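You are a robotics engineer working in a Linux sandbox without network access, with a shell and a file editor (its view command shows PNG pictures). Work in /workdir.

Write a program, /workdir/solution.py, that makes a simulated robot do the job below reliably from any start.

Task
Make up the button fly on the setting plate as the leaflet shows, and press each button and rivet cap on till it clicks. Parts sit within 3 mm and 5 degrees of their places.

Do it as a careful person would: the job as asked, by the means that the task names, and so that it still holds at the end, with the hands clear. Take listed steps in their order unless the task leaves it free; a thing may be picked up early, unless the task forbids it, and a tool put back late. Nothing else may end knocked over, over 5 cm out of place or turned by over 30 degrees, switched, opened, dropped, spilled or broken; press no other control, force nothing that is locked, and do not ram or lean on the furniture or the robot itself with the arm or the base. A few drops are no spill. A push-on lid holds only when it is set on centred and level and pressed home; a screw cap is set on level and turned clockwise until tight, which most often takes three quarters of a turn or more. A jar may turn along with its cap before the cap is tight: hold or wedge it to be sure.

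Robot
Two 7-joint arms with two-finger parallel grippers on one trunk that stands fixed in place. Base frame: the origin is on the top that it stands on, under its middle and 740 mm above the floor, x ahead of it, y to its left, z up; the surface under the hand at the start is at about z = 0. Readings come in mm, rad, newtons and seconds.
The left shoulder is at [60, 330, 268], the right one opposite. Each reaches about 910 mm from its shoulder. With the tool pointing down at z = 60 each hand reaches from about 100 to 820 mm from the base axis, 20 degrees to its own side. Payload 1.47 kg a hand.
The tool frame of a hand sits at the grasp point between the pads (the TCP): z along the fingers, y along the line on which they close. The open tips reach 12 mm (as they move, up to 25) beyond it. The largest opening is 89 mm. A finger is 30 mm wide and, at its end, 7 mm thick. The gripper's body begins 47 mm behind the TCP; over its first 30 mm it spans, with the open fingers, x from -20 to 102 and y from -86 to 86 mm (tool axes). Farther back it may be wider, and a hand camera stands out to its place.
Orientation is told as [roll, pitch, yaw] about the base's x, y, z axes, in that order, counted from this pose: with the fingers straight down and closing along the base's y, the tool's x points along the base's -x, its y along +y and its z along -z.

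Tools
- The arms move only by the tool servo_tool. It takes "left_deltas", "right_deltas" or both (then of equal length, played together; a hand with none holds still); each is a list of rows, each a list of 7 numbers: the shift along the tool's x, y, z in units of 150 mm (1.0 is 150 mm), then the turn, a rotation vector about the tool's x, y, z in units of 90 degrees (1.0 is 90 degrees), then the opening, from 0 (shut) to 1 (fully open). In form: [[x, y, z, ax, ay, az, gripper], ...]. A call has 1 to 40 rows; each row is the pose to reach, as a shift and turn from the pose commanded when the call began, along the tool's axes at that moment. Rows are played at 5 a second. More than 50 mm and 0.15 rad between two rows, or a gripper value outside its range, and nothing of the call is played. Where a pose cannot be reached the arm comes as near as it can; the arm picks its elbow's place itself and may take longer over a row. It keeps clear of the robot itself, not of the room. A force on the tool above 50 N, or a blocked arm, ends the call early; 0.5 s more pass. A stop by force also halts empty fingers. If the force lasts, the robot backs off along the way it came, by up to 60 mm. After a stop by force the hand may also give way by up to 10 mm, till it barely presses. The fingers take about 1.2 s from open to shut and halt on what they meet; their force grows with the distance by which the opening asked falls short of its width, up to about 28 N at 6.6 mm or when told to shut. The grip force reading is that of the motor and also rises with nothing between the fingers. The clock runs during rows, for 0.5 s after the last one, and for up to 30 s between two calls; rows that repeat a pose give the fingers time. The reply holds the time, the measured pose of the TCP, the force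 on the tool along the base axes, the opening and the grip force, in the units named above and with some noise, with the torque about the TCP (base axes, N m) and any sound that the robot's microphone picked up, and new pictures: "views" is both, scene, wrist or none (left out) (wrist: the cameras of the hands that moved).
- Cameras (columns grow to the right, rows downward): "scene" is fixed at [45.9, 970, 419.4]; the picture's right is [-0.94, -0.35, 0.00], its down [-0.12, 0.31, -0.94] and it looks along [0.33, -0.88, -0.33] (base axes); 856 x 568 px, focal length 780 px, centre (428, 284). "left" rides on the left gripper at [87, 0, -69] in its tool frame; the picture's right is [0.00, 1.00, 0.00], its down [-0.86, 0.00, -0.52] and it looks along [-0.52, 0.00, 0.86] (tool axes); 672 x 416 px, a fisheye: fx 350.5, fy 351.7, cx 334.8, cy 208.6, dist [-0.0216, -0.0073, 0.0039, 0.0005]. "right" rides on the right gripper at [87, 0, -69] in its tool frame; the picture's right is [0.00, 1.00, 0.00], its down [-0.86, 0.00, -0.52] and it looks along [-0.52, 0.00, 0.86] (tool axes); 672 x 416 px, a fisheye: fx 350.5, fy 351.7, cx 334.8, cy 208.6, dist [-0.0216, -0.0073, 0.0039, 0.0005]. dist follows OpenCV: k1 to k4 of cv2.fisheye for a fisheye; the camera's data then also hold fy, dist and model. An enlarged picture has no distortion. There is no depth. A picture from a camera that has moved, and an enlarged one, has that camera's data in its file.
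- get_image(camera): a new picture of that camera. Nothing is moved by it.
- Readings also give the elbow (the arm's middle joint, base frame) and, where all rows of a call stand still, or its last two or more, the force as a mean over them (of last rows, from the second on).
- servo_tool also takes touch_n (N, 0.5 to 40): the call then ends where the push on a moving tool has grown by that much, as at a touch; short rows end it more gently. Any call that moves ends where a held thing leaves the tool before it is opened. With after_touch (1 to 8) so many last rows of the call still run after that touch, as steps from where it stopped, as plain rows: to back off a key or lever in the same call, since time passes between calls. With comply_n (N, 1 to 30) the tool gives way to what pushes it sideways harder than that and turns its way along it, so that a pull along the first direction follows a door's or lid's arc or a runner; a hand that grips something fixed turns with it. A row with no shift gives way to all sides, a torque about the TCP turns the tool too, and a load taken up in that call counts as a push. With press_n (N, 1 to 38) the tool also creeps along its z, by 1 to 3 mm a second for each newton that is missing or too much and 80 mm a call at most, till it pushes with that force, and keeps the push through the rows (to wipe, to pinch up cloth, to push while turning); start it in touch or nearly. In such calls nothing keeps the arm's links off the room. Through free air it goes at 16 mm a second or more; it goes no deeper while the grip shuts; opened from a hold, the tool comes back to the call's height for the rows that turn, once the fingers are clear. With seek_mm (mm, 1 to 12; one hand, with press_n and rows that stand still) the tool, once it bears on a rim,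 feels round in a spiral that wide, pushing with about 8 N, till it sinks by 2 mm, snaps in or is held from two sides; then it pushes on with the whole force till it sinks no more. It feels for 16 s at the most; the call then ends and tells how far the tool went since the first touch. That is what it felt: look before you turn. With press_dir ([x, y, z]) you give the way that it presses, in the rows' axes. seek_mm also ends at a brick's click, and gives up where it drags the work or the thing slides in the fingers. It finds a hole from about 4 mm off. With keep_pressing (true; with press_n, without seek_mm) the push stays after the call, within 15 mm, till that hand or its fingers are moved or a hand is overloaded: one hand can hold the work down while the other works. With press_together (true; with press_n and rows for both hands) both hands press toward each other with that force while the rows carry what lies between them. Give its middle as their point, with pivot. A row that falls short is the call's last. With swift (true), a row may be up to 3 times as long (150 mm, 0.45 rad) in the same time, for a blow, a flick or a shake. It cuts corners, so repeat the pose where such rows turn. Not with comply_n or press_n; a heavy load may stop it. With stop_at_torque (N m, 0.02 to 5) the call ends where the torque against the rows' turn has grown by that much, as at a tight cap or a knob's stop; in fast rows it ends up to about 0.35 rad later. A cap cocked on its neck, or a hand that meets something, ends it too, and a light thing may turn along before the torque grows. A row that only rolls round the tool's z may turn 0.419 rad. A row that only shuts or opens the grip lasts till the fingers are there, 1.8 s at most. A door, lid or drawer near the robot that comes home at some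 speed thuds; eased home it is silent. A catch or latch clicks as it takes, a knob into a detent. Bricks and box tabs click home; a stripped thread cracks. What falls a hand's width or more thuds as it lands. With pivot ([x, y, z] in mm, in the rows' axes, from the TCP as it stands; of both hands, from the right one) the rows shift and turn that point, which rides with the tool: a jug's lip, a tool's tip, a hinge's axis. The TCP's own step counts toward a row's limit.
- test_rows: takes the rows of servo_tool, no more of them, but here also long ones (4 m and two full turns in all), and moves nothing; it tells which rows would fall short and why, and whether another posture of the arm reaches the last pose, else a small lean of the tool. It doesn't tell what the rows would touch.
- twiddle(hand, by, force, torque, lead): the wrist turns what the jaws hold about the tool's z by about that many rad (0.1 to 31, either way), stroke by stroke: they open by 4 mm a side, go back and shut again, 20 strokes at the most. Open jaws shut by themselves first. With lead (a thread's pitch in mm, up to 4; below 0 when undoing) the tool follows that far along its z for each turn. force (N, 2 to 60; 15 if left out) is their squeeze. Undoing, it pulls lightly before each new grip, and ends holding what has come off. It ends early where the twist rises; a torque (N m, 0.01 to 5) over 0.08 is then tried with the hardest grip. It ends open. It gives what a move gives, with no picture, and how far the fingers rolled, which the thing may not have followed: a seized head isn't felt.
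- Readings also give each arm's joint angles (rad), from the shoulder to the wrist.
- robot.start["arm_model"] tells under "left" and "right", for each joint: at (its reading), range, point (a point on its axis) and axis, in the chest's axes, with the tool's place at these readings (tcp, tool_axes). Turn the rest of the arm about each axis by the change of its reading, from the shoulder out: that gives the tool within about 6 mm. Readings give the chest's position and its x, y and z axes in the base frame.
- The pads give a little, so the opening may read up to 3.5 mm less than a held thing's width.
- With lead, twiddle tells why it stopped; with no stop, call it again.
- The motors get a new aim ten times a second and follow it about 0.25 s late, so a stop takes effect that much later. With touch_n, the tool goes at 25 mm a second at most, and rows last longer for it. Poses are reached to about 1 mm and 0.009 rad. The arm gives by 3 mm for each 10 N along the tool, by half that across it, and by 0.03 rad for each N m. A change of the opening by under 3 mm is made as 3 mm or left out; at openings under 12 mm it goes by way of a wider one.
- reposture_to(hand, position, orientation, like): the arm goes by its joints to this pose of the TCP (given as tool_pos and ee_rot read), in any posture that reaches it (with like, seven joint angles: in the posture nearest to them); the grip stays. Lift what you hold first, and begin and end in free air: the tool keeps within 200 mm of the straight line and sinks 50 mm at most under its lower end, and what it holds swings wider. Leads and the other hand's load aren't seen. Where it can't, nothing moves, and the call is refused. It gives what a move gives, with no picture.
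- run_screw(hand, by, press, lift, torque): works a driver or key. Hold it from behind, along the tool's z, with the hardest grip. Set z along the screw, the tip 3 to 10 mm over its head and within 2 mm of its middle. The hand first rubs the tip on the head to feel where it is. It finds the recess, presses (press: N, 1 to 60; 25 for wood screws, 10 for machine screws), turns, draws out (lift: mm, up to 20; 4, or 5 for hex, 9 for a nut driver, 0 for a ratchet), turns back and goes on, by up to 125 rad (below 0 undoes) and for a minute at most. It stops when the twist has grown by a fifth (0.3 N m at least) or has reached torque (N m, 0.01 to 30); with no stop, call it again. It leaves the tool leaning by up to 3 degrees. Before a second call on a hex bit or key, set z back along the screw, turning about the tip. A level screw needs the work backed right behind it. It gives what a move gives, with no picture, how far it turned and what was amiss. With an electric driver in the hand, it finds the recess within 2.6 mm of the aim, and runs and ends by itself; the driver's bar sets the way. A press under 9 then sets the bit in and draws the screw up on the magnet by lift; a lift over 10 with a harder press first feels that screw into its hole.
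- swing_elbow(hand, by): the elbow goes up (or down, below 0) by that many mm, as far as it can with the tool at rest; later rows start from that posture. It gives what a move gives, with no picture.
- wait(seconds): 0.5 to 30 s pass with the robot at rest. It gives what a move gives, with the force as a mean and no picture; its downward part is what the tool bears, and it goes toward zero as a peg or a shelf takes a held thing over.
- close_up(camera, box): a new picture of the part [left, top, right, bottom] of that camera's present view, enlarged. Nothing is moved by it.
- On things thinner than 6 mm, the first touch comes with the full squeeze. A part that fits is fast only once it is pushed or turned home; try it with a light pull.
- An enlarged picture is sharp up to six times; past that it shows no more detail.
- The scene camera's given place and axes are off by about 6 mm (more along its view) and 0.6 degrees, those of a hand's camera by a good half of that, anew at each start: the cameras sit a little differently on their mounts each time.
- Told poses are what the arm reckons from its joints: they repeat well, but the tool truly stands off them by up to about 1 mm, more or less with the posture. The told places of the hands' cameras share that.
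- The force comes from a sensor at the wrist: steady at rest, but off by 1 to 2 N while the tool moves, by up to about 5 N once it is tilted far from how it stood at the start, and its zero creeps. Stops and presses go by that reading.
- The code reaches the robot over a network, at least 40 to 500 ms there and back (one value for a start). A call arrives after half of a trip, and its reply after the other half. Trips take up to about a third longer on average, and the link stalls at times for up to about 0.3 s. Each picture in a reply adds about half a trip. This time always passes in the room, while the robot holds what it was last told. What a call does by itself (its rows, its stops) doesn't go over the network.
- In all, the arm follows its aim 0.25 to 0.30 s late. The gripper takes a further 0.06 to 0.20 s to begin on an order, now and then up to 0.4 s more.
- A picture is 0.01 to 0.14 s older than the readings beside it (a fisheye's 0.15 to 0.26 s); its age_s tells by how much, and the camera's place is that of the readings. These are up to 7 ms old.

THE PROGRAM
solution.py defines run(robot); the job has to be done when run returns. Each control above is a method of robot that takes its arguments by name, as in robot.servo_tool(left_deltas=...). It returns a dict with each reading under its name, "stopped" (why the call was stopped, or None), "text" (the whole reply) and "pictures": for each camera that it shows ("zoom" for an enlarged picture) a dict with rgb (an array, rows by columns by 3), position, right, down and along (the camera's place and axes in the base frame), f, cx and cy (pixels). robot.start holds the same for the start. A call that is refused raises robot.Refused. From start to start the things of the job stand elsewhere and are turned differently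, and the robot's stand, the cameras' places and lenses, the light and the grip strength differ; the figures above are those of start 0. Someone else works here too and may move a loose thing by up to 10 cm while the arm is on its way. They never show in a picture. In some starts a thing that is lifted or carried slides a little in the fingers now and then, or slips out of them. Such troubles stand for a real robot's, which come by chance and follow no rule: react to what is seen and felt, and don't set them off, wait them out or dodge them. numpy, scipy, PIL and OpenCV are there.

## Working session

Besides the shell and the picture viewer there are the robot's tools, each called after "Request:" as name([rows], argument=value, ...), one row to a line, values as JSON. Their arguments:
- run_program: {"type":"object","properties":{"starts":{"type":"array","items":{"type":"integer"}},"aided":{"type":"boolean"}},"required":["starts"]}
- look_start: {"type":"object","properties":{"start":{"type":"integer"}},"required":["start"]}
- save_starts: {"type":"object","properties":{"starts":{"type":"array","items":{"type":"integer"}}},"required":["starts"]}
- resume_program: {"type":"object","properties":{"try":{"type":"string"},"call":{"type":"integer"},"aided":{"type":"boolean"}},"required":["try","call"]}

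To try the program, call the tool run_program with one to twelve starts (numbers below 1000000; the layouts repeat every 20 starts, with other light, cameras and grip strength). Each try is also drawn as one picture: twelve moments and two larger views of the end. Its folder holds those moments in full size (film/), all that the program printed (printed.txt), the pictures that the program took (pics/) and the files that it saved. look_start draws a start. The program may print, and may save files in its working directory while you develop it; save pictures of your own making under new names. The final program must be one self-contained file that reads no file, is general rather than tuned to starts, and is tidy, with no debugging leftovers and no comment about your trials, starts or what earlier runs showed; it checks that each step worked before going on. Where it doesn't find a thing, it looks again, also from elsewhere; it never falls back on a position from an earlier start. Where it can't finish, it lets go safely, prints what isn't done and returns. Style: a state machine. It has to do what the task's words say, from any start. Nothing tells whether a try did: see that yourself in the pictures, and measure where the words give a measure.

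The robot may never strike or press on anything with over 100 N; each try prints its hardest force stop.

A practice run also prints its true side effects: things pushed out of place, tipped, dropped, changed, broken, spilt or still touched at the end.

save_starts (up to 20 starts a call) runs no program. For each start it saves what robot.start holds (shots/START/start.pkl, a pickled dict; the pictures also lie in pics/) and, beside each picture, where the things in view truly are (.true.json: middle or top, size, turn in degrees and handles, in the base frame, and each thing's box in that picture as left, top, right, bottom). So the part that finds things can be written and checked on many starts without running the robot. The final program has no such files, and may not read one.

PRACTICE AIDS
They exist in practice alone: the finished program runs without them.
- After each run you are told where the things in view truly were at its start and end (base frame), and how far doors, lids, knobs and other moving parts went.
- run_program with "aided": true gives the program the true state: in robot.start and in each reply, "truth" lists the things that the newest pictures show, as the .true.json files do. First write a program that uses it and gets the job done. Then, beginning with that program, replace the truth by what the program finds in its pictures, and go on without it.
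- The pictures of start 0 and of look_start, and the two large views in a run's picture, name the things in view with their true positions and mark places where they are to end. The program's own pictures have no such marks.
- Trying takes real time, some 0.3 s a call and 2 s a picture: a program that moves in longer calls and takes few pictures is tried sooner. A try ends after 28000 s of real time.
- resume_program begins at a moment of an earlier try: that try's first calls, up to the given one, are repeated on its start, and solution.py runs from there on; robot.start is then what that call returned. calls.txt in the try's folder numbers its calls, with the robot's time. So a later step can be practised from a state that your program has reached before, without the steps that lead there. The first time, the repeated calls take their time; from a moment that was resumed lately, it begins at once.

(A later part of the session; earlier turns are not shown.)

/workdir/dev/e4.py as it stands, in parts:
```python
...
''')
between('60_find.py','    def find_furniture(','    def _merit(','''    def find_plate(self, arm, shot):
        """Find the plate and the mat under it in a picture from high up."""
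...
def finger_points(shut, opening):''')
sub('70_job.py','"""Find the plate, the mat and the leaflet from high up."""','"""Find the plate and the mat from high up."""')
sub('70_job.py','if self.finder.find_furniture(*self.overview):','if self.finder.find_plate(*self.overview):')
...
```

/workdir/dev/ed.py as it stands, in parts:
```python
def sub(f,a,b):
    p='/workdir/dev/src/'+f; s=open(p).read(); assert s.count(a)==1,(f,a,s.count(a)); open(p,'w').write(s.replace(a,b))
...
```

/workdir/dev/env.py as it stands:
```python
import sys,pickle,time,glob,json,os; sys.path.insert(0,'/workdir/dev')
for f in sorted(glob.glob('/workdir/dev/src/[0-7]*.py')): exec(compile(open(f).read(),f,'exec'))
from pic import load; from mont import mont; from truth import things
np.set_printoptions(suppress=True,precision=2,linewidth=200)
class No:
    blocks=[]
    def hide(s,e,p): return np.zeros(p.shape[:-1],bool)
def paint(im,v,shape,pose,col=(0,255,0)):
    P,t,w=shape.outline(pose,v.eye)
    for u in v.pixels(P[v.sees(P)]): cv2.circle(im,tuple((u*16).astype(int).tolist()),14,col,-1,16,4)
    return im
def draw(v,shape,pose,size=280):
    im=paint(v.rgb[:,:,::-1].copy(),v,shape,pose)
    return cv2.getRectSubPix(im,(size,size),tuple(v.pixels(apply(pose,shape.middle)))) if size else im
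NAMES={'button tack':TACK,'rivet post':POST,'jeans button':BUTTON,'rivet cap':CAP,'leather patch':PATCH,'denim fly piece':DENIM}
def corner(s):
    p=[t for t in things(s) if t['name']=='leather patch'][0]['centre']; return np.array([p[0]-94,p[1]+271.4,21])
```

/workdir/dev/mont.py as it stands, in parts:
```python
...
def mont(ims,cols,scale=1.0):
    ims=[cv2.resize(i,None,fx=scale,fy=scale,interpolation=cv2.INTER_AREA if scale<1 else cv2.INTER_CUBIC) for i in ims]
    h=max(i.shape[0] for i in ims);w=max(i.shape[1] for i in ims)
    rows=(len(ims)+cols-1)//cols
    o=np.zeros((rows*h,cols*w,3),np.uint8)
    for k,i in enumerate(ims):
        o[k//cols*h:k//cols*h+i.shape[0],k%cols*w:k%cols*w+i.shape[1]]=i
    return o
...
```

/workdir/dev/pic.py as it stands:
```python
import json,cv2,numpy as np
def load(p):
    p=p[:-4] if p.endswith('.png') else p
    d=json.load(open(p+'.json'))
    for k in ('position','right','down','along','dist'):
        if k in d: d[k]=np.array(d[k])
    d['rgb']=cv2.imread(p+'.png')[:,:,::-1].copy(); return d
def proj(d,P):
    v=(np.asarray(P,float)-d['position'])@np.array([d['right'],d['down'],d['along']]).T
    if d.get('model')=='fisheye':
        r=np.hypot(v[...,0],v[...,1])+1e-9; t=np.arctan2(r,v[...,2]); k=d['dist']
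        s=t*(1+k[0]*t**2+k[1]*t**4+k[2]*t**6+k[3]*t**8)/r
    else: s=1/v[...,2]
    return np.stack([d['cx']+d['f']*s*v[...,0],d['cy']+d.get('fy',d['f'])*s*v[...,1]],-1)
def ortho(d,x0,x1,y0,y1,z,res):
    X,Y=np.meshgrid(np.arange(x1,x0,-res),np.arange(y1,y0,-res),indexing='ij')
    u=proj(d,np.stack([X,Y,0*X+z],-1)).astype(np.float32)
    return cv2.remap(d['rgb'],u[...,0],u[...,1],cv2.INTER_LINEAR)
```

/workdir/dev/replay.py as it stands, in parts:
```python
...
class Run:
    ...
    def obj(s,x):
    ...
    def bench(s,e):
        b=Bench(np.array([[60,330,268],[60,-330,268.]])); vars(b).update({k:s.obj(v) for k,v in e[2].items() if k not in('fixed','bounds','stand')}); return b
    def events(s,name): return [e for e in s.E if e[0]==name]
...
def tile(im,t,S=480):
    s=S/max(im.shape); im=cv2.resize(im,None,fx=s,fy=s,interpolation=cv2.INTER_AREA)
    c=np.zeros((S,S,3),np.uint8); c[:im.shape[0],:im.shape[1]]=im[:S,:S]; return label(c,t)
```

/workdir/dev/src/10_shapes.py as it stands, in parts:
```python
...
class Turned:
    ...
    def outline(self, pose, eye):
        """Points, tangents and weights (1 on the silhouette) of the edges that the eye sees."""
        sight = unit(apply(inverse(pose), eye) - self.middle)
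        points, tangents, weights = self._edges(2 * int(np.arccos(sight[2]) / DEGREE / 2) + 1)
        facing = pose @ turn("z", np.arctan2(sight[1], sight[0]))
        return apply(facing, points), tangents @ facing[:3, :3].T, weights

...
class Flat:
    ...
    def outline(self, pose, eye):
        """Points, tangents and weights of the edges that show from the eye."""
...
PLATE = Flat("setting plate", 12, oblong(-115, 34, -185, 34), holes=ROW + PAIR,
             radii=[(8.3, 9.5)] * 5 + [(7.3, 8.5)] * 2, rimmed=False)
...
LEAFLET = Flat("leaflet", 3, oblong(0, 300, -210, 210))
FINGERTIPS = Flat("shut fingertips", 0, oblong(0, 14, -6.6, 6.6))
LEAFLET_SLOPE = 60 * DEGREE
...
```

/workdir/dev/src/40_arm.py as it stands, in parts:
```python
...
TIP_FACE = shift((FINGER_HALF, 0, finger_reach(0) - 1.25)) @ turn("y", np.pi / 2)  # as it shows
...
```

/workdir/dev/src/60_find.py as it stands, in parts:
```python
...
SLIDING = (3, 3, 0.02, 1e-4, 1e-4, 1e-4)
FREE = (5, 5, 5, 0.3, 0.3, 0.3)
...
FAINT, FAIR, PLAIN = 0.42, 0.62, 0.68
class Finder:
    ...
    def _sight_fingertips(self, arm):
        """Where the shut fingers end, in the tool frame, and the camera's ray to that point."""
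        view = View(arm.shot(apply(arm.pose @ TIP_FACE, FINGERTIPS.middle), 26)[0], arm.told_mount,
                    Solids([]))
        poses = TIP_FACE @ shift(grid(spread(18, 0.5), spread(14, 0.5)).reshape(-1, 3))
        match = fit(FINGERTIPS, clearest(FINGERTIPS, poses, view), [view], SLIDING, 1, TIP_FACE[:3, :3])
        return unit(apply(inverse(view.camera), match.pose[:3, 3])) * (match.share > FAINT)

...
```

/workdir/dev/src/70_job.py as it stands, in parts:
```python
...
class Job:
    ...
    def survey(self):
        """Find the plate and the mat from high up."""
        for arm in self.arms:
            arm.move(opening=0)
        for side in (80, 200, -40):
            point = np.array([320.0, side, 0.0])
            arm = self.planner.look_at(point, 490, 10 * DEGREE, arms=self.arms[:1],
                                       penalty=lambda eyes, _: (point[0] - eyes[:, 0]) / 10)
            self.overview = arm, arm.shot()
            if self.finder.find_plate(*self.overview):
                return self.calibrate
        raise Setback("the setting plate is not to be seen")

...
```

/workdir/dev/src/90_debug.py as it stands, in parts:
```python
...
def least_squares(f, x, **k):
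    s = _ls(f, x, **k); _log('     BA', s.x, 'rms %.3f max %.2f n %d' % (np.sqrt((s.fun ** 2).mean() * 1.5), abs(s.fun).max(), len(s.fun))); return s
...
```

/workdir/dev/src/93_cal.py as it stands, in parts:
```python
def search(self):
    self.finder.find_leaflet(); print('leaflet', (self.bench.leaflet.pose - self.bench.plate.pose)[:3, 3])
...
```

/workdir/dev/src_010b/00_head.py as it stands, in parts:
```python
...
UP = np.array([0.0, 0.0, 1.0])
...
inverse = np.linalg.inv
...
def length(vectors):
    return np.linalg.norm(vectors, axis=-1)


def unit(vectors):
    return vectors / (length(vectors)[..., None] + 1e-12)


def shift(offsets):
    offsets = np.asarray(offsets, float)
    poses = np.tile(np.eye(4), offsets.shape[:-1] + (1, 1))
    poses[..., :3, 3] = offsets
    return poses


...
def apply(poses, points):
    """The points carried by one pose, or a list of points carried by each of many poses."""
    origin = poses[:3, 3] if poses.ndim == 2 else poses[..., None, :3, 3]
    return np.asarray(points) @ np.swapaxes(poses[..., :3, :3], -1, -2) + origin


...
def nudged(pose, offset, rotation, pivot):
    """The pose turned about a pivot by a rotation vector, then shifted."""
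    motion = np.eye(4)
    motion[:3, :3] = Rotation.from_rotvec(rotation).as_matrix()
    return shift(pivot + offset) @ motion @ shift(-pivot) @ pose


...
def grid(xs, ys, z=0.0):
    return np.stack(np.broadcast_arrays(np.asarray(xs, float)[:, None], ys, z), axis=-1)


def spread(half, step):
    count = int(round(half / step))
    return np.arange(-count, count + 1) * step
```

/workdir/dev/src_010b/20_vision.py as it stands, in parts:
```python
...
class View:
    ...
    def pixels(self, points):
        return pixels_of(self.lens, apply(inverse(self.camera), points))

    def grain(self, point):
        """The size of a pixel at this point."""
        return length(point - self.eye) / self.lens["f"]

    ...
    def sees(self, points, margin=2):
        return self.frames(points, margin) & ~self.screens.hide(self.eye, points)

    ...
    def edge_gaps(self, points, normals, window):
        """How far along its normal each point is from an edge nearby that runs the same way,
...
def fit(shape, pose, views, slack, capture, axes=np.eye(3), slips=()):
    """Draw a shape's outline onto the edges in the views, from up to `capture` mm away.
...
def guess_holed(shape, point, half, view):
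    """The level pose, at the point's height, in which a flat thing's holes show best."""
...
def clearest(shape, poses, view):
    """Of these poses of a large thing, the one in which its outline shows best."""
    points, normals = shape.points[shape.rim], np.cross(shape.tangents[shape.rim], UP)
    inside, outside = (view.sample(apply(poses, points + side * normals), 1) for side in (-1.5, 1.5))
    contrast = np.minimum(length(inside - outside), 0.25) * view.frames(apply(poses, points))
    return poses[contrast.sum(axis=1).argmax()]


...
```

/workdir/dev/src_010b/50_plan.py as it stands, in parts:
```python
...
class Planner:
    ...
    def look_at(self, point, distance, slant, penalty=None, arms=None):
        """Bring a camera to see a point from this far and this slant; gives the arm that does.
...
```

View /workdir/dev/m1.png

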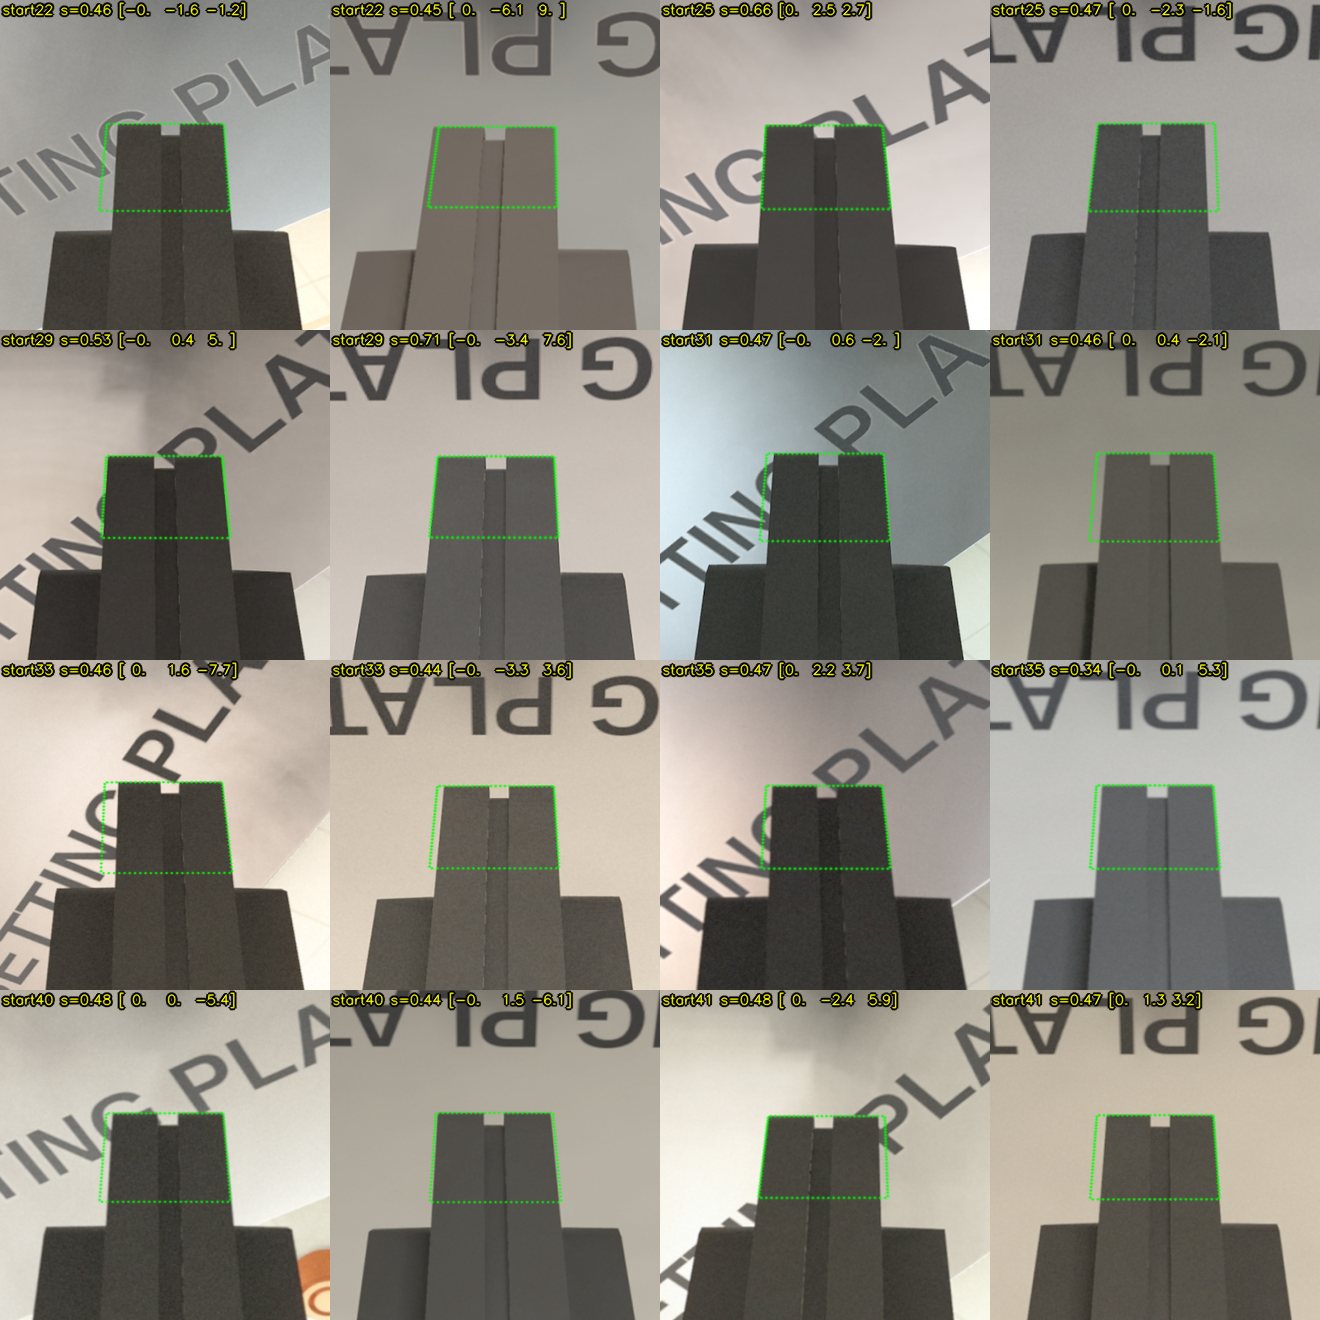

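View /workdir/dev/m2.png

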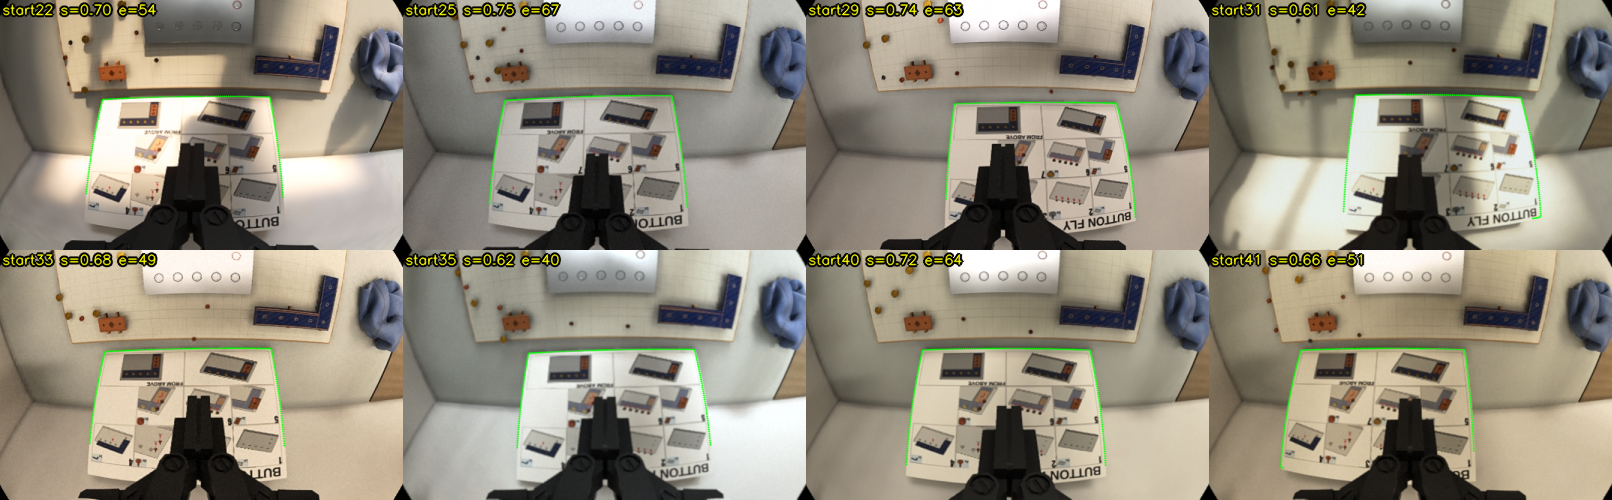

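```bash
cd /workdir/dev; cat > t_cal2.py <<'EOF'
exec(open('/workdir/dev/replay.py').read())
out=[];res=[];data=[]
for d in sorted(glob.glob('/workdir/runs/%s_start*'%sys.argv[1])):
    R=Run(d.split('/')[-1]); plate=R.bench(R.E[1]).plate
    rings = apply(plate.pose, PLATE.holes); middle = (rings.min(axis=0) + rings.max(axis=0)) / 2
    for n in [n for n in R.V if not R.V[n][3]]:
        v=R.view(n); told=v.camera
        poses = TIP_FACE @ shift(grid(spread(18, 0.5), spread(14, 0.5)).reshape(-1, 3))
        m = fit(FINGERTIPS, clearest(FINGERTIPS, poses, v), [v], (9,9,9,1e-2,1e-2,1e-2), 1.5)
        ray=unit(apply(inverse(told),m.pose[:3,3]))
        im=v.rgb[:,:,::-1].copy(); im=(255*(im/255.)**0.6).astype(np.uint8); paint(im,v,FINGERTIPS,m.pose)
        h=int(14/v.grain(m.middle)); im=cv2.getRectSubPix(im,(2*h,2*h),tuple(v.pixels(m.middle)))
        out.append(tile(im,'%s s=%.2f %s'%(d[-7:],m.share,(m.pose-TIP_FACE)[:3,3].round(1)),260))
        S=[]
        for k in range(n+1,n+6):
            view=R.view(k); match = fit(PLATE, guess_holed(PLATE, middle, 120, view), [view], FREE, 1.5)
            if match.share > 0.6:
                seen = view.sees(apply(match.pose, PLATE.holes))
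                S.append((view.camera@inverse(told), PLATE.holes[seen], unit(apply(inverse(view.camera) @ match.pose, PLATE.holes[seen]))))
        data.append((d[-7:],told,plate.pose,middle,S,ray,length(m.pose[:3,3]-v.eye)))
pickle.dump(data,open('cal11.pkl','wb'))
cv2.imwrite('m1.png',mont(out,6))
EOF
python t_cal2.py 011
cat > t_cal3.py <<'EOF'
exec(open('/workdir/dev/env.py').read())
res=[]
for name,told,pp,middle,S,ray,dist in pickle.load(open('cal11.pkl','rb')):
    def poses(e): return (nudged(told, e[:3], e[3:6] / 200, told[:3, 3]), nudged(pp, np.append(e[6:8], 0), UP * e[8] / 200, middle))
    def misses(e,w):
        mount,pose=poses(e)
        return np.concatenate([np.cross(apply(inverse(t @ mount) @ pose, h), r).ravel() for t,h,r in S]+[w*np.cross(apply(inverse(mount), TIP_FACE[:3, 3]), ray), e[:6]/30])
    o=[]
    for w in (0,3):
        s=least_squares(misses,np.zeros(9),loss='soft_l1',f_scale=.3,args=(w,)); mount,_=poses(s.x)
        r=mount[:3,:3]@ray; t=(15-mount[0,3])/r[0]; p=mount[:3,3]+t*r-TIP_FACE[:3,3]
        o.append((s.x,p[1:],np.sqrt((s.fun[:-9]**2).mean()*1.5),t/dist))
    print(name,o[0][0],'tip',o[0][1],'rms %.3f'%o[0][2],'scale %.3f'%o[0][3],'|',o[1][1],'%.3f'%o[1][2],(o[1][0]-o[0][0])[:6]); res.append(np.r_[o[0][1],o[0][3]])
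print(np.mean(res,0),np.std(res,0))
EOF
python t_cal3.py
```

```text
Traceback (most recent call last):
  File "/workdir/dev/t_cal2.py", line 5, in <module>
    rings = apply(plate.pose, PLATE.holes); middle = (rings.min(axis=0) + rings.max(axis=0)) / 2
                  ^^^^^^^^^^
AttributeError: 'NoneType' object has no attribute 'pose'
Traceback (most recent call last):
  File "/workdir/dev/t_cal3.py", line 3, in <module>
    for name,told,pp,middle,S,ray,dist in pickle.load(open('cal11.pkl','rb')):
                                                      ~~~~^^^^^^^^^^^^^^^^^^
FileNotFoundError: [Errno 2] No such file or directory: 'cal11.pkl'
```

View /workdir/dev/m1.png

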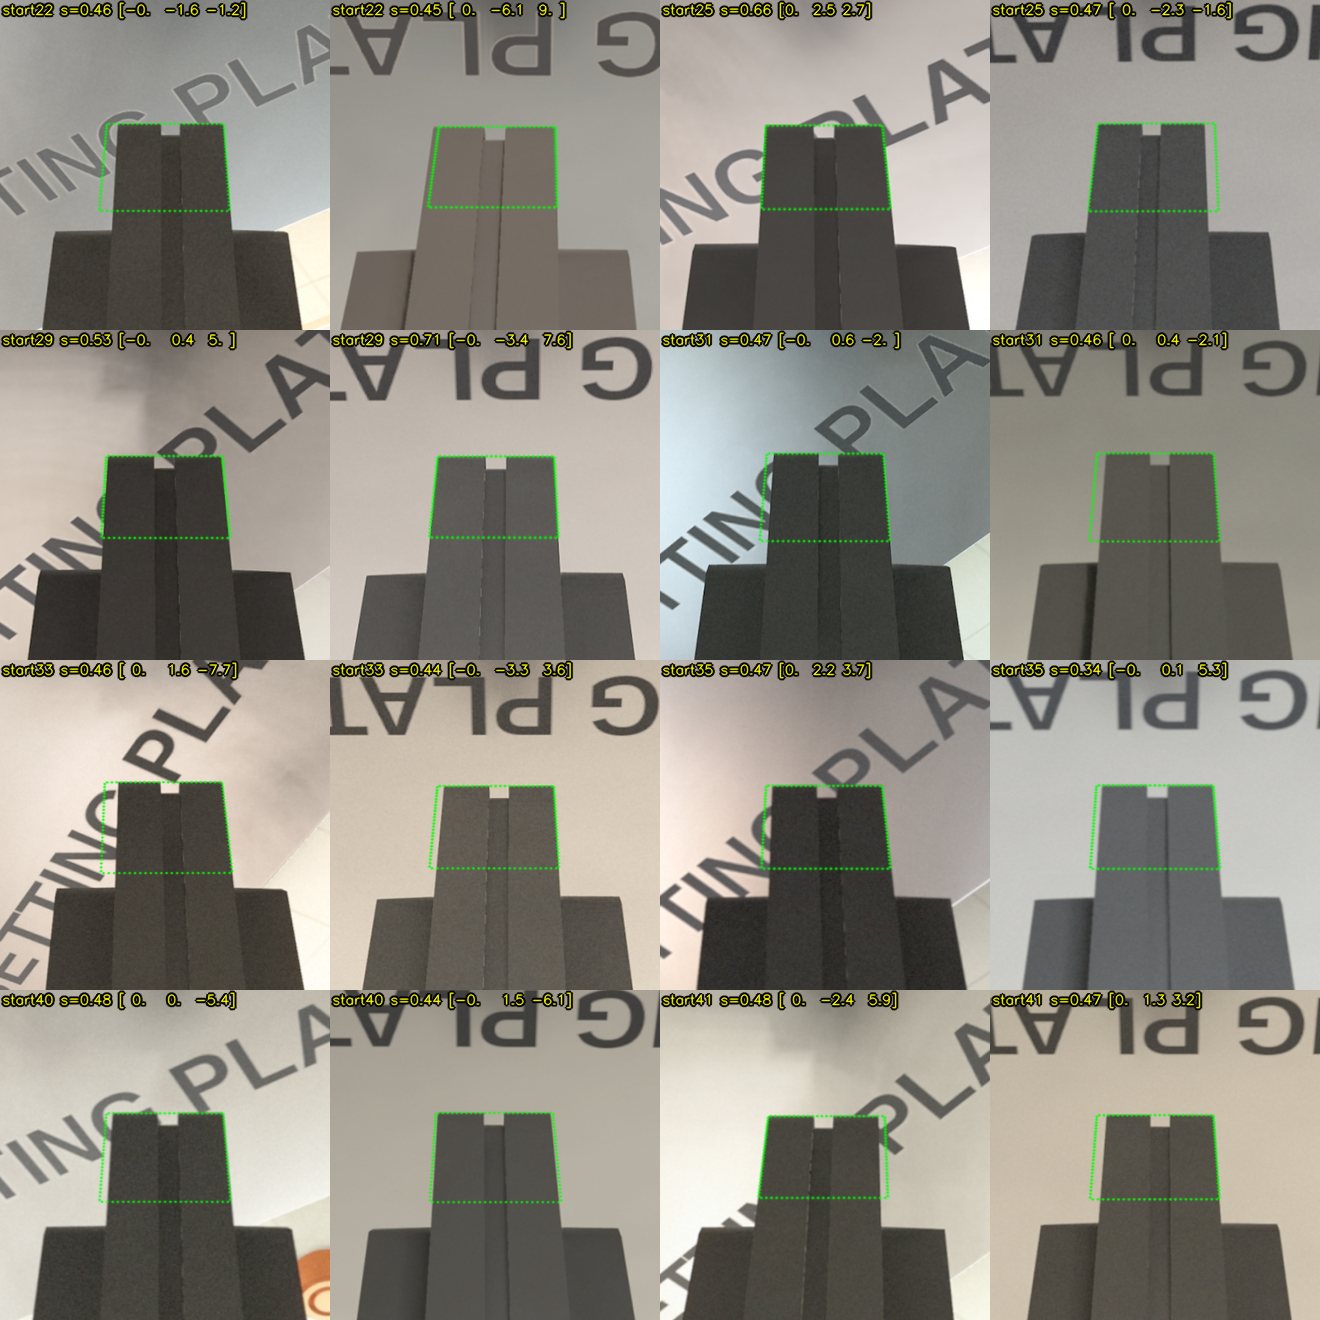

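```bash
cd /workdir/dev; sed -i "s/R.bench(R.E\[1\]).plate/R.bench(R.events('_sight_fingertips')[0]).plate/" t_cal2.py; sed -i 's/oblong(0, 14, -6.6, 6.6)/oblong(0, 14, -6.3, 6.3)/' src/10_shapes.py; sed -i "s/^        S=\[\]/        S=[]; print('%.2f'%m.share,end=' ')/" t_cal2.py; python t_cal2.py 011; echo; python t_cal3.py; grep -h "find_plate" ../runs/011_start33/log.txt | cut -c1-200
```

```text
0.75 0.72 0.69 0.76 0.72 0.74 0.70 0.73 0.73 0.74 0.69 0.73 0.72 0.73 0.73 0.74 
start22 [ 2.23  1.29 -1.62 -0.89 -0.38 -0.05 -0.53 -5.37  0.16] tip [ 0.73 -0.43] rms 0.123 scale 0.969 | [ 0.33 -0.06] 0.151 [ 0.48 -0.55  0.19 -0.54 -0.43  0.29]
start22 [-8.24  5.37  2.03 -0.24  0.23  0.1  -0.01 -5.24 -1.1 ] tip [-0.35 -0.07] rms 0.105 scale 0.976 | [-0.04  0.02] 0.112 [ 0.19  0.45 -0.    0.46 -0.16 -0.21]
start25 [-4.74 -2.78  4.14 -0.34 -0.79  0.06 -3.44  1.72  0.52] tip [-0.31 -0.12] rms 0.215 scale 0.985 | [-0.07 -0.01] 0.229 [-0.08  0.37  0.19  0.3   0.01 -0.02]
start25 [ 0.96  2.95  0.54 -0.49 -0.06 -0.04 -3.72  1.88  1.75] tip [0.22 0.06] rms 0.114 scale 0.969 | [ 0.02 -0.01] 0.117 [-0.14 -0.28 -0.01 -0.3   0.12  0.15]
start29 [-3.27 -0.3  -0.78 -0.07  0.16 -0.03 -1.96 -0.53  0.2 ] tip [ 0.08 -0.03] rms 0.085 scale 0.976 | [0.02 0.  ] 0.086 [ 0.06 -0.1   0.   -0.1  -0.05  0.05]
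start29 [-3.79  3.21 -0.52 -0.43 -1.65 -0.16 -1.6  -0.97  0.04] tip [0.13 0.31] rms 0.062 scale 0.978 | [0.01 0.05] 0.068 [-0.24 -0.17 -0.17 -0.24  0.23  0.2 ]
start31 [-0.95 -0.58  2.25 -0.39  0.43  0.9   0.88 -1.72 -1.08] tip [ 0.29 -0.51] rms 0.075 scale 0.972 | [ 0.05 -0.05] 0.093 [ 0.48 -0.3   0.29 -0.4  -0.47  0.33]
start31 [ 1.51  0.55  1.88  1.35 -0.74  0.07  1.7  -1.57  0.63] tip [0.86 0.94] rms 0.157 scale 0.981 | [0.1  0.07] 0.200 [-1.   -1.03 -0.54 -1.32  0.96  0.9 ]
start33 [ 3.27 -1.42  3.39  0.97  0.3   0.35  4.09  2.88  2.07] tip [ 0.53 -0.1 ] rms 0.150 scale 0.972 | [ 0.21 -0.  ] 0.167 [ 0.26 -0.47 -0.01 -0.43 -0.21  0.15]
start33 [-1.24  2.75 -2.66 -0.24  0.48  0.87  3.92  3.16  1.48] tip [-0.35 -0.26] rms 0.101 scale 0.973 | [-0.03 -0.01] 0.109 [ 0.27  0.47  0.12  0.52 -0.24 -0.27]
start35 [-2.17 -2.51 -2.31 -0.85  0.84 -0.13 -0.62 -1.14  1.02] tip [ 0.38 -0.68] rms 0.101 scale 0.961 | [ 0.07 -0.05] 0.127 [ 0.71 -0.43  0.36 -0.55 -0.66  0.46]
start35 [-0.85  0.83 -2.73  1.2  -0.93  0.07 -0.55 -1.11  1.65] tip [0.59 0.56] rms 0.099 scale 0.972 | [0.07 0.04] 0.126 [-0.6  -0.73 -0.27 -0.88  0.55  0.57]
start40 [-1.3  -1.51  7.34 -1.69 -0.47 -0.94  1.21 -5.96 -2.68] tip [-0.09 -0.11] rms 0.223 scale 0.966 | [-0.02 -0.02] 0.227 [ 0.03  0.1   0.09  0.08 -0.04  0.01]
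start40 [-3.04 -1.92  7.7  -0.96  0.86  0.13  1.51 -5.85 -3.34] tip [-0.17 -1.39] rms 0.251 scale 0.971 | [ 0.02 -0.32] 0.297 [ 0.71  0.18  0.87  0.37 -0.8  -0.47]
start41 [-1.6   3.08 -4.02  0.38  0.45  0.51 -4.75 -2.24  0.17] tip [0.02 0.11] rms 0.068 scale 0.969 | [0.01 0.02] 0.069 [-0.06 -0.03 -0.07 -0.    0.07 -0.04]
start41 [ 0.78 -1.55 -3.7   0.89 -0.46 -0.5  -4.76 -2.69  0.09] tip [0.03 0.04] rms 0.066 scale 0.968 | [0. 0.] 0.066 [-0.04 -0.04 -0.02 -0.05  0.04  0.04]
[ 0.16 -0.1   0.97] [0.37 0.51 0.01]
  12.8      find_plate [right [. [337.9  78.7 394.5] z[ 0.242 -0.004 -0.97 ] [ 0.81 -0.03  0.26  1.64 -0.21  1.42  1.09] 0.0]] -> False (0.5s)
  17.2      find_plate [right [. [338.1 198.1 393.8] z[ 0.239 -0.    -0.971] [ 1.16  0.4   0.02  1.08 -0.23  1.57  1.17] 0.0]] -> True (0.5s)
  45.1      find_plate [right [. [338.1 198.1 393.8] z[ 0.239 -0.    -0.971] [ 1.16  0.4   0.02  1.08 -0.23  1.57  1.17] 0.0]] -> True (0.5s)
  75.4      find_plate [right [. [338.1 198.1 393.8] z[ 0.239 -0.    -0.971] [ 1.16  0.4   0.02  1.08 -0.23  1.57  1.17] 0.0]] -> True (0.6s)
```

```bash
cd /workdir/dev; cat > e5.py <<'EOF'
from ed import *
sub('10_shapes.py','-6.3, 6.3','-6.1, 6.1')
sub('60_find.py','''[view], SLIDING, 1, TIP_FACE[:3, :3])
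        return unit(apply(inverse(view.camera), match.pose[:3, 3])) * (match.share > FAINT)''','''[view],
                    (9, 9, 9, 0.01, 0.01, 0.01), 1.5)
        return unit(apply(inverse(view.camera), match.pose[:3, 3])) * (match.share > FAIR)''')
sub('60_find.py','''"""Where the shut fingers end, in the tool frame, and the camera's ray to that point."""''','''"""The camera's ray to the end of the shut fingers; it is zero if they don't show well."""''')
sub('70_job.py','''        for side in (80, 200, -40):
            point = np.array([320.0, side, 0.0])
            arm = self.planner.look_at(point, 490, 10''','''        for distance, side in itertools.product((490, 380), (80, 200, -40)):
            point = np.array([320.0, side, 0.0])
            arm = self.planner.look_at(point, distance, 10''')
EOF
python e5.py; python t_low.py 010 | cut -c1-620
```

```text
start22 | v51Lt dx-1.1 t8 g2.1 v52Lt dx-0.2 t7 g1.9 v53Lt dx-0.2 t7 g1.6 v54Lt dx-0.1 t7 g1.0 | | v62Lt dx-0.7 t1 g-0.4 | v65Lt dx-0.4 t2 g0.4 | v68Lt dx-0.7 t1 g-0.4 | v71Lt dx-0.4 t0 g-0.1 | v74Lt dx-0.3 t0 g-0.5 | v77Rp dx-0.4 t0 g-0.1 | | v90Rp dx-0.3 t0 g-0.1 | | | | | | | | | |
start25 | v50Lt dx-1.1 t1 g0.8 v51Lt dx-0.0 t0 g-0.5 | v54Lt dx-0.6 t1 g-0.4 | v57Lt dx-0.3 t0 g0.1 | v60Lt dx-0.6 t0 g0.0
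start26 | | | | | v75Lt dx-0.9 t6 g1.6 v76Lt dx0.6 t-2 g-0.3 | | v84Lt dx-0.9 t0 g1.4 | | v95Lt dx-0.4 t0 g0.0 | | | | v116Lt dx-0.7 t1 g-0.7 | | | | | | | v169Lt dx-0.8 t2 g1.2 v170Lt dx0.2 t-0 g0.8 v171Lt dx-0.0 t-0 g0.8 v172Lt dx-0.0 t-0 g1.0 | v180Lt dx-0.7 t0 g-0.2 | | v218Lt dx-0.5 t0 g-0.1 | v221Rp dx-0.5 t3 g1.5 v222Rp dx-0.0 t3 g-0.5 | v258Rp dx-0.6 t3 g-0.2 | | | | | | | | | | |
start27 | v71Lt dx-0.9 t0 g-0.4 | v74Lt dx-0.7 t0 g1.3 v75Lt dx0.7 t-1 g0.0 | v78Lt dx-0.1 t0 g-0.5 | v81Lt dx-0.4 t0 g-0.1 | v92Lt dx-0.2 t0 g1.0 v93Lt dx-1.1 t2 g2.1 v94Lt dx-0.2 t1 g1.8 v95Lt dx-0.0 t2 g1.1 | v103Lt dx-0.3 t0 g-0.2 | v106Rp dx-0.0 t0 g0.2 | v109Rp dx-0.8 t3 g1.0 v110Rp dx0.2 t0 g1.2 v111Rp dx0.0 t0 g1.0 v112Rp dx-0.1 t0 g-0.9 | | | | | | | | |
start28 | | v108Rt dx-0.4 t0 g0.2 | | v116Lt dx-0.2 t0 g0.1 | v119Lt dx-0.5 t0 g-0.1 | v122Lt dx-0.2 t0 g0.0
start29 | v80Lt dx0.0 t0 g0.1 | v83Lt dx-0.1 t0 g-0.0 | v86Lt dx-0.4 t0 g-0.5 | | | | | v156Lt dx-0.5 t0 g0.0 | v159Rt dx0.0 t0 g0.4 | v162Rp dx-0.3 t2 g-0.5
start30 | | | | v69Rt dx-0.6 t0 g0.1 | v72Rt dx-0.4 t-0 g0.2 | v75Rt dx-0.6 t0 g0.0 | v78Lt dx-0.2 t0 g-0.1 | | v90Lt dx-0.4 t0 g-0.2 | v93Lp dx-0.3 t2 g1.4 v94Lp dx0.0 t2 g0.7 v95Lp dx-0.2 t1 g0.9 v96Lp dx-0.1 t1 g-1.2 | v99Lp dx-0.5 t3 g0.4 | | | | | | | | | |
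start31 | | | | | | | | | | | | v92Lt dx0.2 t-0 g-0.2 | | | v105Lt dx-0.5 t4 g-0.4 | v108Lt dx-0.1 t-0 g0.0 | | | v125Lt dx-1.0 t8 g0.4 | v128Lt dx-0.2 t0 g-0.5 | | | | | v168Lp dx-0.7 t6 g1.5 v169Lp dx0.4 t-3 g-0.9 | | | v192Lp dx-0.5 t5 g1.2 v193Lp dx-0.1 t0 g0.8 v194Lp dx-0.4 t-1 g0.7 | v241Rp dx-0.6 t5 g2.9 v242Rp dx-0.3 t-0 g0.7 v243Rp dx-0.0 t-0 g2.0 v244Rp dx-0.0 t-0 g0.7 | v254Rp dx-0.5 t-3 g-0.1 | | | | | | | | | | | | |
start33 | | | v76Lt dx-0.3 t0 g1.2 v77Lt dx-1.0 t8 g0.3 | v80Lt dx-0.3 t0 g0.2 | v83Lt dx-0.8 t1 g-0.6 | v86Rt dx-0.8 t0 g0.9 | v94Rt dx-0.4 t2 g1.0 v95Rt dx0.1 t0 g-0.5 | v135Lt dx-0.1 t0 g-0.1 | v138Lp dx-0.5 t3 g-0.4 | v141Rp dx-0.3 t0 g-0.1 | | | | | | | | |
start34 | v50Lt dx-0.1 t1 g-0.4 | v53Lt dx-0.5 t1 g-0.3 | v56Lt dx-0.6 t1 g-0.7 | v59Lt dx-0.0 t0 g-0.0 | v62Lt dx-0.2 t0 g1.3 v63Lt dx-0.9 t9 g2.9 v64Lt dx-0.8 t7 g1.6 v65Lt dx-0.1 t7 g1.4 | v73Lt dx-0.1 t0 g-0.2 | v76Lp dx-0.6 t3 g-0.4 | v102Rp dx-1.0 t3 g0.9 v103Rp dx0.2 t-0 g1.0 v104Rp dx-0.1 t-2 g0.7 | | | | | | | | |
start35 | | v87Lt dx-0.6 t0 g0.0 | v90Lt dx-0.4 t0 g0.0 | v93Lt dx-0.8 t3 g0.9 v94Lt dx0.2 t-0 g1.1 v95Lt dx-0.6 t6 g1.5 v96Lt dx0.1 t-0 g1.1 | v102Lt dx-0.8 t2 g-0.4 | v105Lt dx-0.6 t2 g0.6 | v118Lt dx-0.3 t0 g1.6 v119Lt dx-0.6 t0 g1.9 v120Lt dx-0.1 t0 g2.2 v121Lt dx-0.2 t0 g1.4 | v129Lt dx-0.7 t0 g0.0 | v132Lp dx-0.7 t4 g1.4 v133Lp dx0.8 t-1 g2.4 v134Lp dx-0.3 t-1 g1.4 v135Lp dx0.4 t-0 g2.0 | v146Lp dx-0.8 t3 g0.9 v147Lp dx0.3 t-3 g1.5 v148Lp dx0.2 t-0 g1.7 v149Lp dx0.2 t-0 g1.6 | v160Lp dx-1.1 t3 g1.0 v161Lp dx0.3 t-2 g0.7 | v164Lp dx-0.9 t4 g1.6 v165Lp dx0.5 t-2 g-0.3 | | | | | | | | | | | | | | | | | |
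start36 | v49Rt dx-0.2 t0 g-0.2 | v52Rt dx-0.2 t0 g0.0 | | v61Rt dx-0.1 t0 g-0.1 | v64Lt dx-0.2 t0 g0.1
```

```bash
cd /workdir/dev; cat > t_h2.py <<'EOF'
exec(open('/workdir/dev/replay.py').read())
def score(v,sh,pose):
    P,T,W=sh.outline(pose,v.eye); s=v.sees(P)
    if s.sum()<6: return 0,0
    _,tr=v.edge_gaps(P[s],unit(np.cross(P[s]-v.eye,T[s])),max(0.2,v.grain(P[0])))
    return (tr-0.4).sum(), tr.mean()
D=[]
for d in sorted(glob.glob('/workdir/runs/%s_start*'%sys.argv[1])):
    R=Run(d.split('/')[-1]); last=-5; o=[]
    for e in R.events('held_in'):
        n=e[1][0][1]; first=n>last+1; last=n
        if not first or e[1][2][1] not in sys.argv[2].replace('_',' ').split(','): continue
        v,arm,sh,ih=R.obj(e[1]); xs=spread(4,.2)
        S=np.array([score(v,sh,arm.pose@shift((x,0,0))@ih) for x in xs]); k=S[:,0].argmax(); near=abs(xs)<.5
        o.append('v%d%s%s %.1f(%.0f/%.0f)'%(n,arm.side[0].upper(),sh.name[-4],xs[k],S[k,0],S[near,0].max()))
    print(d[-7:],' '.join(o))
EOF
python t_h2.py 010 tack,rivet_post
```

```text
start22 v51Lt 0.4(9/9) v58Lt -0.4(9/9) v62Lt -0.4(6/6) v65Lt -0.2(6/6) v68Lt -0.4(8/8) v71Lt -0.2(5/5) v74Lt -0.2(7/7) v77Rp -0.4(1/1) v80Rp -1.6(1/-3) v90Rp -0.4(1/1)
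start25 v50Lt -0.6(7/2) v54Lt -0.4(12/12) v57Lt -0.2(8/8) v60Lt -0.6(7/5)
start26 v59Lt -0.8(-0/-2) v63Lt -0.6(-0/-1) v67Lt -0.4(-0/-0) v71Lt -0.6(-1/-1) v75Lt -0.4(-1/-1) v79Lt 0.0(-1/-1) v84Lt -0.6(-1/-1) v90Lt -0.4(-1/-1) v95Lt -0.4(1/1) v98Lt -0.8(-2/-5) v104Lt -1.4(-1/-6) v110Lt -1.2(-1/-5) v116Lt -0.4(-2/-2) v126Lt -0.2(-1/-1) v134Lt -0.8(-1/-2) v141Lt -1.0(-1/-4) v148Lt -0.4(-1/-1) v155Lt 0.0(-1/-1) v162Lt -0.8(-1/-1) v169Lt -0.6(-0/-2) v180Lt -0.8(0/-2) v210Lt -0.6(-2/-3) v218Lt -0.2(0/0) v221Rp 0.2(3/3) v258Rp 0.0(2/2)
start27 v71Lt -0.8(3/-1) v74Lt -0.4(3/3) v78Lt 0.0(3/3) v81Lt -0.4(4/4) v92Lt -0.2(6/6) v103Lt -0.2(5/5) v106Rp 0.0(6/6) v109Rp -0.2(6/6)
start28 v70Rt -0.2(6/6) v108Rt -0.4(7/7) v111Lt 0.2(7/7) v116Lt -0.2(8/8) v119Lt -0.4(6/6) v122Lt -0.2(7/7)
start29 v80Lt 0.0(8/8) v83Lt 0.0(15/15) v86Lt -0.4(8/8) v89Lt -0.2(9/9) v135Lt 0.2(11/11) v142Lt 0.0(13/13) v149Lt 0.0(10/10) v156Lt -0.4(8/8) v159Rt 0.2(7/7) v162Rp 0.2(4/4)
start30 v57Rt 0.6(4/1) v61Rt -0.4(2/2) v65Rt -0.4(1/1) v69Rt -0.4(3/3) v72Rt -0.4(2/2) v75Rt -0.6(1/-1) v78Lt -0.2(6/6) v82Lt 0.0(7/7) v90Lt -0.4(6/6) v93Lp 0.4(3/3) v99Lp 0.2(3/3)
start31 v48Lt 0.4(-1/-1) v52Lt 0.0(-1/-1) v56Lt -0.4(-2/-2) v60Lt 0.2(-2/-2) v64Lt -0.6(-3/-4) v68Lt 0.6(-3/-4) v72Lt 0.6(-1/-1) v76Lt -0.2(0/0) v80Lt -0.4(-2/-2) v84Lt 0.2(-1/-1) v88Lt -0.2(-2/-2) v92Lt 0.2(-1/-1) v95Lt -0.6(-2/-2) v100Lt -0.2(-2/-2) v105Lt -1.0(-3/-3) v108Lt -0.2(-1/-1) v111Lt 0.2(-3/-3) v118Lt 0.4(-2/-2) v125Lt 0.4(-3/-3) v128Lt 0.0(-1/-1) v131Lp 0.2(-2/-2) v140Lp -0.2(-2/-2) v149Lp -0.2(-2/-2) v158Lp 0.6(-2/-2) v168Lp 0.8(-2/-2) v172Lp 0.4(-2/-2) v182Lp -0.6(-2/-2) v192Lp -0.4(-2/-2) v241Rp 0.4(5/5) v254Rp -0.6(3/2)
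start33 v63Lt 0.4(12/12) v67Lt 0.4(9/9) v76Lt -0.2(8/8) v80Lt -0.2(6/6) v83Lt -0.4(6/6) v86Rt -0.8(3/-2) v94Rt 0.2(2/2) v135Lt 0.0(11/11) v138Lp 0.0(3/3) v141Rp -0.2(1/1)
start34 v50Lt 0.2(8/8) v53Lt -0.2(10/10) v56Lt -0.2(8/8) v59Lt 0.0(10/10) v62Lt -0.2(5/5) v73Lt 0.0(7/7) v76Lp 0.0(4/4) v102Rp -0.4(5/5)
start35 v83Lt 0.2(3/3) v87Lt -0.6(4/4) v90Lt -0.4(6/6) v93Lt -0.4(5/5) v102Lt -0.4(4/4) v105Lt 0.0(3/3) v118Lt -0.2(7/7) v129Lt -0.6(5/2) v132Lp -0.2(0/0) v146Lp -0.4(1/1) v160Lp -0.4(2/2) v164Lp -0.4(3/3)
start36 v49Rt -0.2(11/11) v52Rt -0.2(10/10) v55Rt 0.0(7/7) v61Rt 0.0(10/10) v64Lt -0.2(2/2)
```

```bash
cd /workdir/dev; cat > t_low2.py <<'EOF'
import re,sys,glob,numpy as np
from scipy.spatial.transform import Rotation as Ro
np.set_printoptions(suppress=True,precision=2,linewidth=200)
f=lambda s:np.array([float(x) for x in re.findall(r'-?\d+\.?\d*',s)])
D=np.diag([-1,1,-1.]); rows=[]
for d in sorted(glob.glob('/workdir/runs/%s_start*'%sys.argv[1])):
    L=open(d+'/log.txt').read().split('\n'); st=''; out=[]
    for i,l in enumerate(L):
        m=re.match(r'\s*[\d.]+ ([A-Z_]+) real',l)
        if m:
            st=m[1]
            if st=='CARRY': first=True
        if ' held_in ' in l:
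            a,b=l.split('->'); v=re.search(r'\[v(\d+) (\w)\w+ ([a-z ]+) \[',a); A=f(a.split('[',2)[2]); B=f(b)
        if st=='LOWER' and ' aim ' in l and first:
            first=False
            a=f(l.split('aim')[1]); p=f(L[i+1].split('[',1)[1])
            Ra,Rp=(Ro.from_euler('xyz',x[3:6]).as_matrix()@D for x in (a,p))
            e=Ra.T@((p[:3]+Rp@A[:3]-a[:3]-Ra@A[:3])*(1,1,0)); g=p[2]-a[2]-2.5
            if v[3] in('tack','rivet post'):
                out.append('%s%s(%.1f %.1f)%s'%(v[2].upper(),v[3][-4],e[0],e[1],'' if g<.7 else ' X[%.1f]'%(A[0]-B[0]))); rows.append((e[0],e[1],A[0]-B[0],g))
    print(d[-7:],' '.join(out))
r=np.array(rows); print(r.mean(0),r.std(0))
tot=np.hypot(r[:,0]+r[:,2],r[:,1])
for lo,hi in((0,.3),(.3,.5),(.5,.7),(.7,.9),(.9,1.1),(1.1,3)): k=(tot>=lo)&(tot<hi); print(lo,hi,k.sum(),(r[k,3]>.7).sum())
EOF
python t_low2.py 010
```

```text
start22 Lt(0.2 0.2) X[1.1] Lt(-0.1 -0.3) Lt(-0.2 0.1) Lt(-0.2 0.3) Lt(-0.3 -0.1) Lt(-0.1 0.3) Rp(-0.6 -0.4) Rp(-0.0 -0.1)
start25 Lt(0.1 -0.0) X[1.1] Lt(-0.3 0.3) Lt(0.1 0.0) Lt(-0.1 0.5)
start26 Lt(0.5 -0.8) X[0.9] Lt(0.1 0.3) X[0.9] Lt(-0.3 0.4) Lt(0.2 0.1) Lt(-0.0 0.5) X[0.8] Lt(-0.5 -0.6) Lt(0.4 0.2) Rp(-0.0 0.1) X[0.5] Rp(-0.2 0.1)
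start27 Lt(-0.2 -0.4) Lt(-0.5 -1.0) X[0.7] Lt(-0.3 -0.0) Lt(-0.4 0.1) Lt(0.1 -0.0) X[0.2] Lt(-0.1 -0.4) Rp(-0.3 -0.2) Rp(-0.2 -0.0) X[0.8]
start28 Rt(-0.1 -0.0) Lt(0.1 -0.3) Lt(-0.1 0.1) Lt(-0.3 0.3)
start29 Lt(0.1 -0.2) Lt(0.1 -0.4) Lt(0.0 0.2) Lt(-0.1 0.3) Rt(-0.1 0.1) Rp(0.1 0.1)
start30 Rt(-0.1 0.5) Rt(-0.4 0.3) Rt(-0.4 0.1) Lt(0.3 -0.6) Lt(-0.5 -0.1) Lp(-0.2 -0.7) X[0.3] Lp(0.0 -0.2)
start31 Lt(0.1 -0.3) Lt(-0.4 0.0) Lt(0.1 -0.4) Lt(-0.8 -0.6) Lt(-0.3 0.2) Lp(0.7 0.2) X[0.7] Lp(-0.1 -0.0) X[0.5] Rp(0.1 0.5) X[0.6] Rp(0.1 0.2)
start33 Lt(0.5 -0.7) X[0.3] Lt(0.5 -0.6) Lt(0.2 0.0) Rt(0.3 -0.2) X[0.8] Rt(0.4 0.1) X[0.4] Lt(-0.2 0.1) Lp(-0.7 -0.5) Rp(0.1 0.1)
start34 Lt(-0.0 0.3) Lt(-0.4 -0.3) Lt(-0.5 -0.2) Lt(0.1 0.2) Lt(-0.4 -0.0) X[0.2] Lt(0.2 -0.1) Lp(-0.2 0.3) Rp(-0.1 -0.1) X[1.0]
start35 Lt(0.4 0.4) Lt(0.2 0.1) Lt(-0.2 -0.1) X[0.8] Lt(-0.3 -0.1) Lt(0.1 -0.1) Lt(0.7 -0.5) X[0.3] Lt(0.3 -0.3) Lp(0.1 -0.3) X[0.7] Lp(-0.2 0.1) X[0.8] Lp(0.4 0.2) X[1.1] Lp(0.5 -0.3) X[0.9]
start36 Rt(0.1 -0.1) Rt(-0.1 0.1) Rt(-0.4 0.3) Lt(-0.2 -0.2)
[-0.05 -0.05  0.47  0.28] [0.3  0.32 0.29 0.72]
0 0.3 20 2
0.3 0.5 26 2
0.5 0.7 14 3
0.7 0.9 8 4
0.9 1.1 11 6
1.1 3 7 7
```

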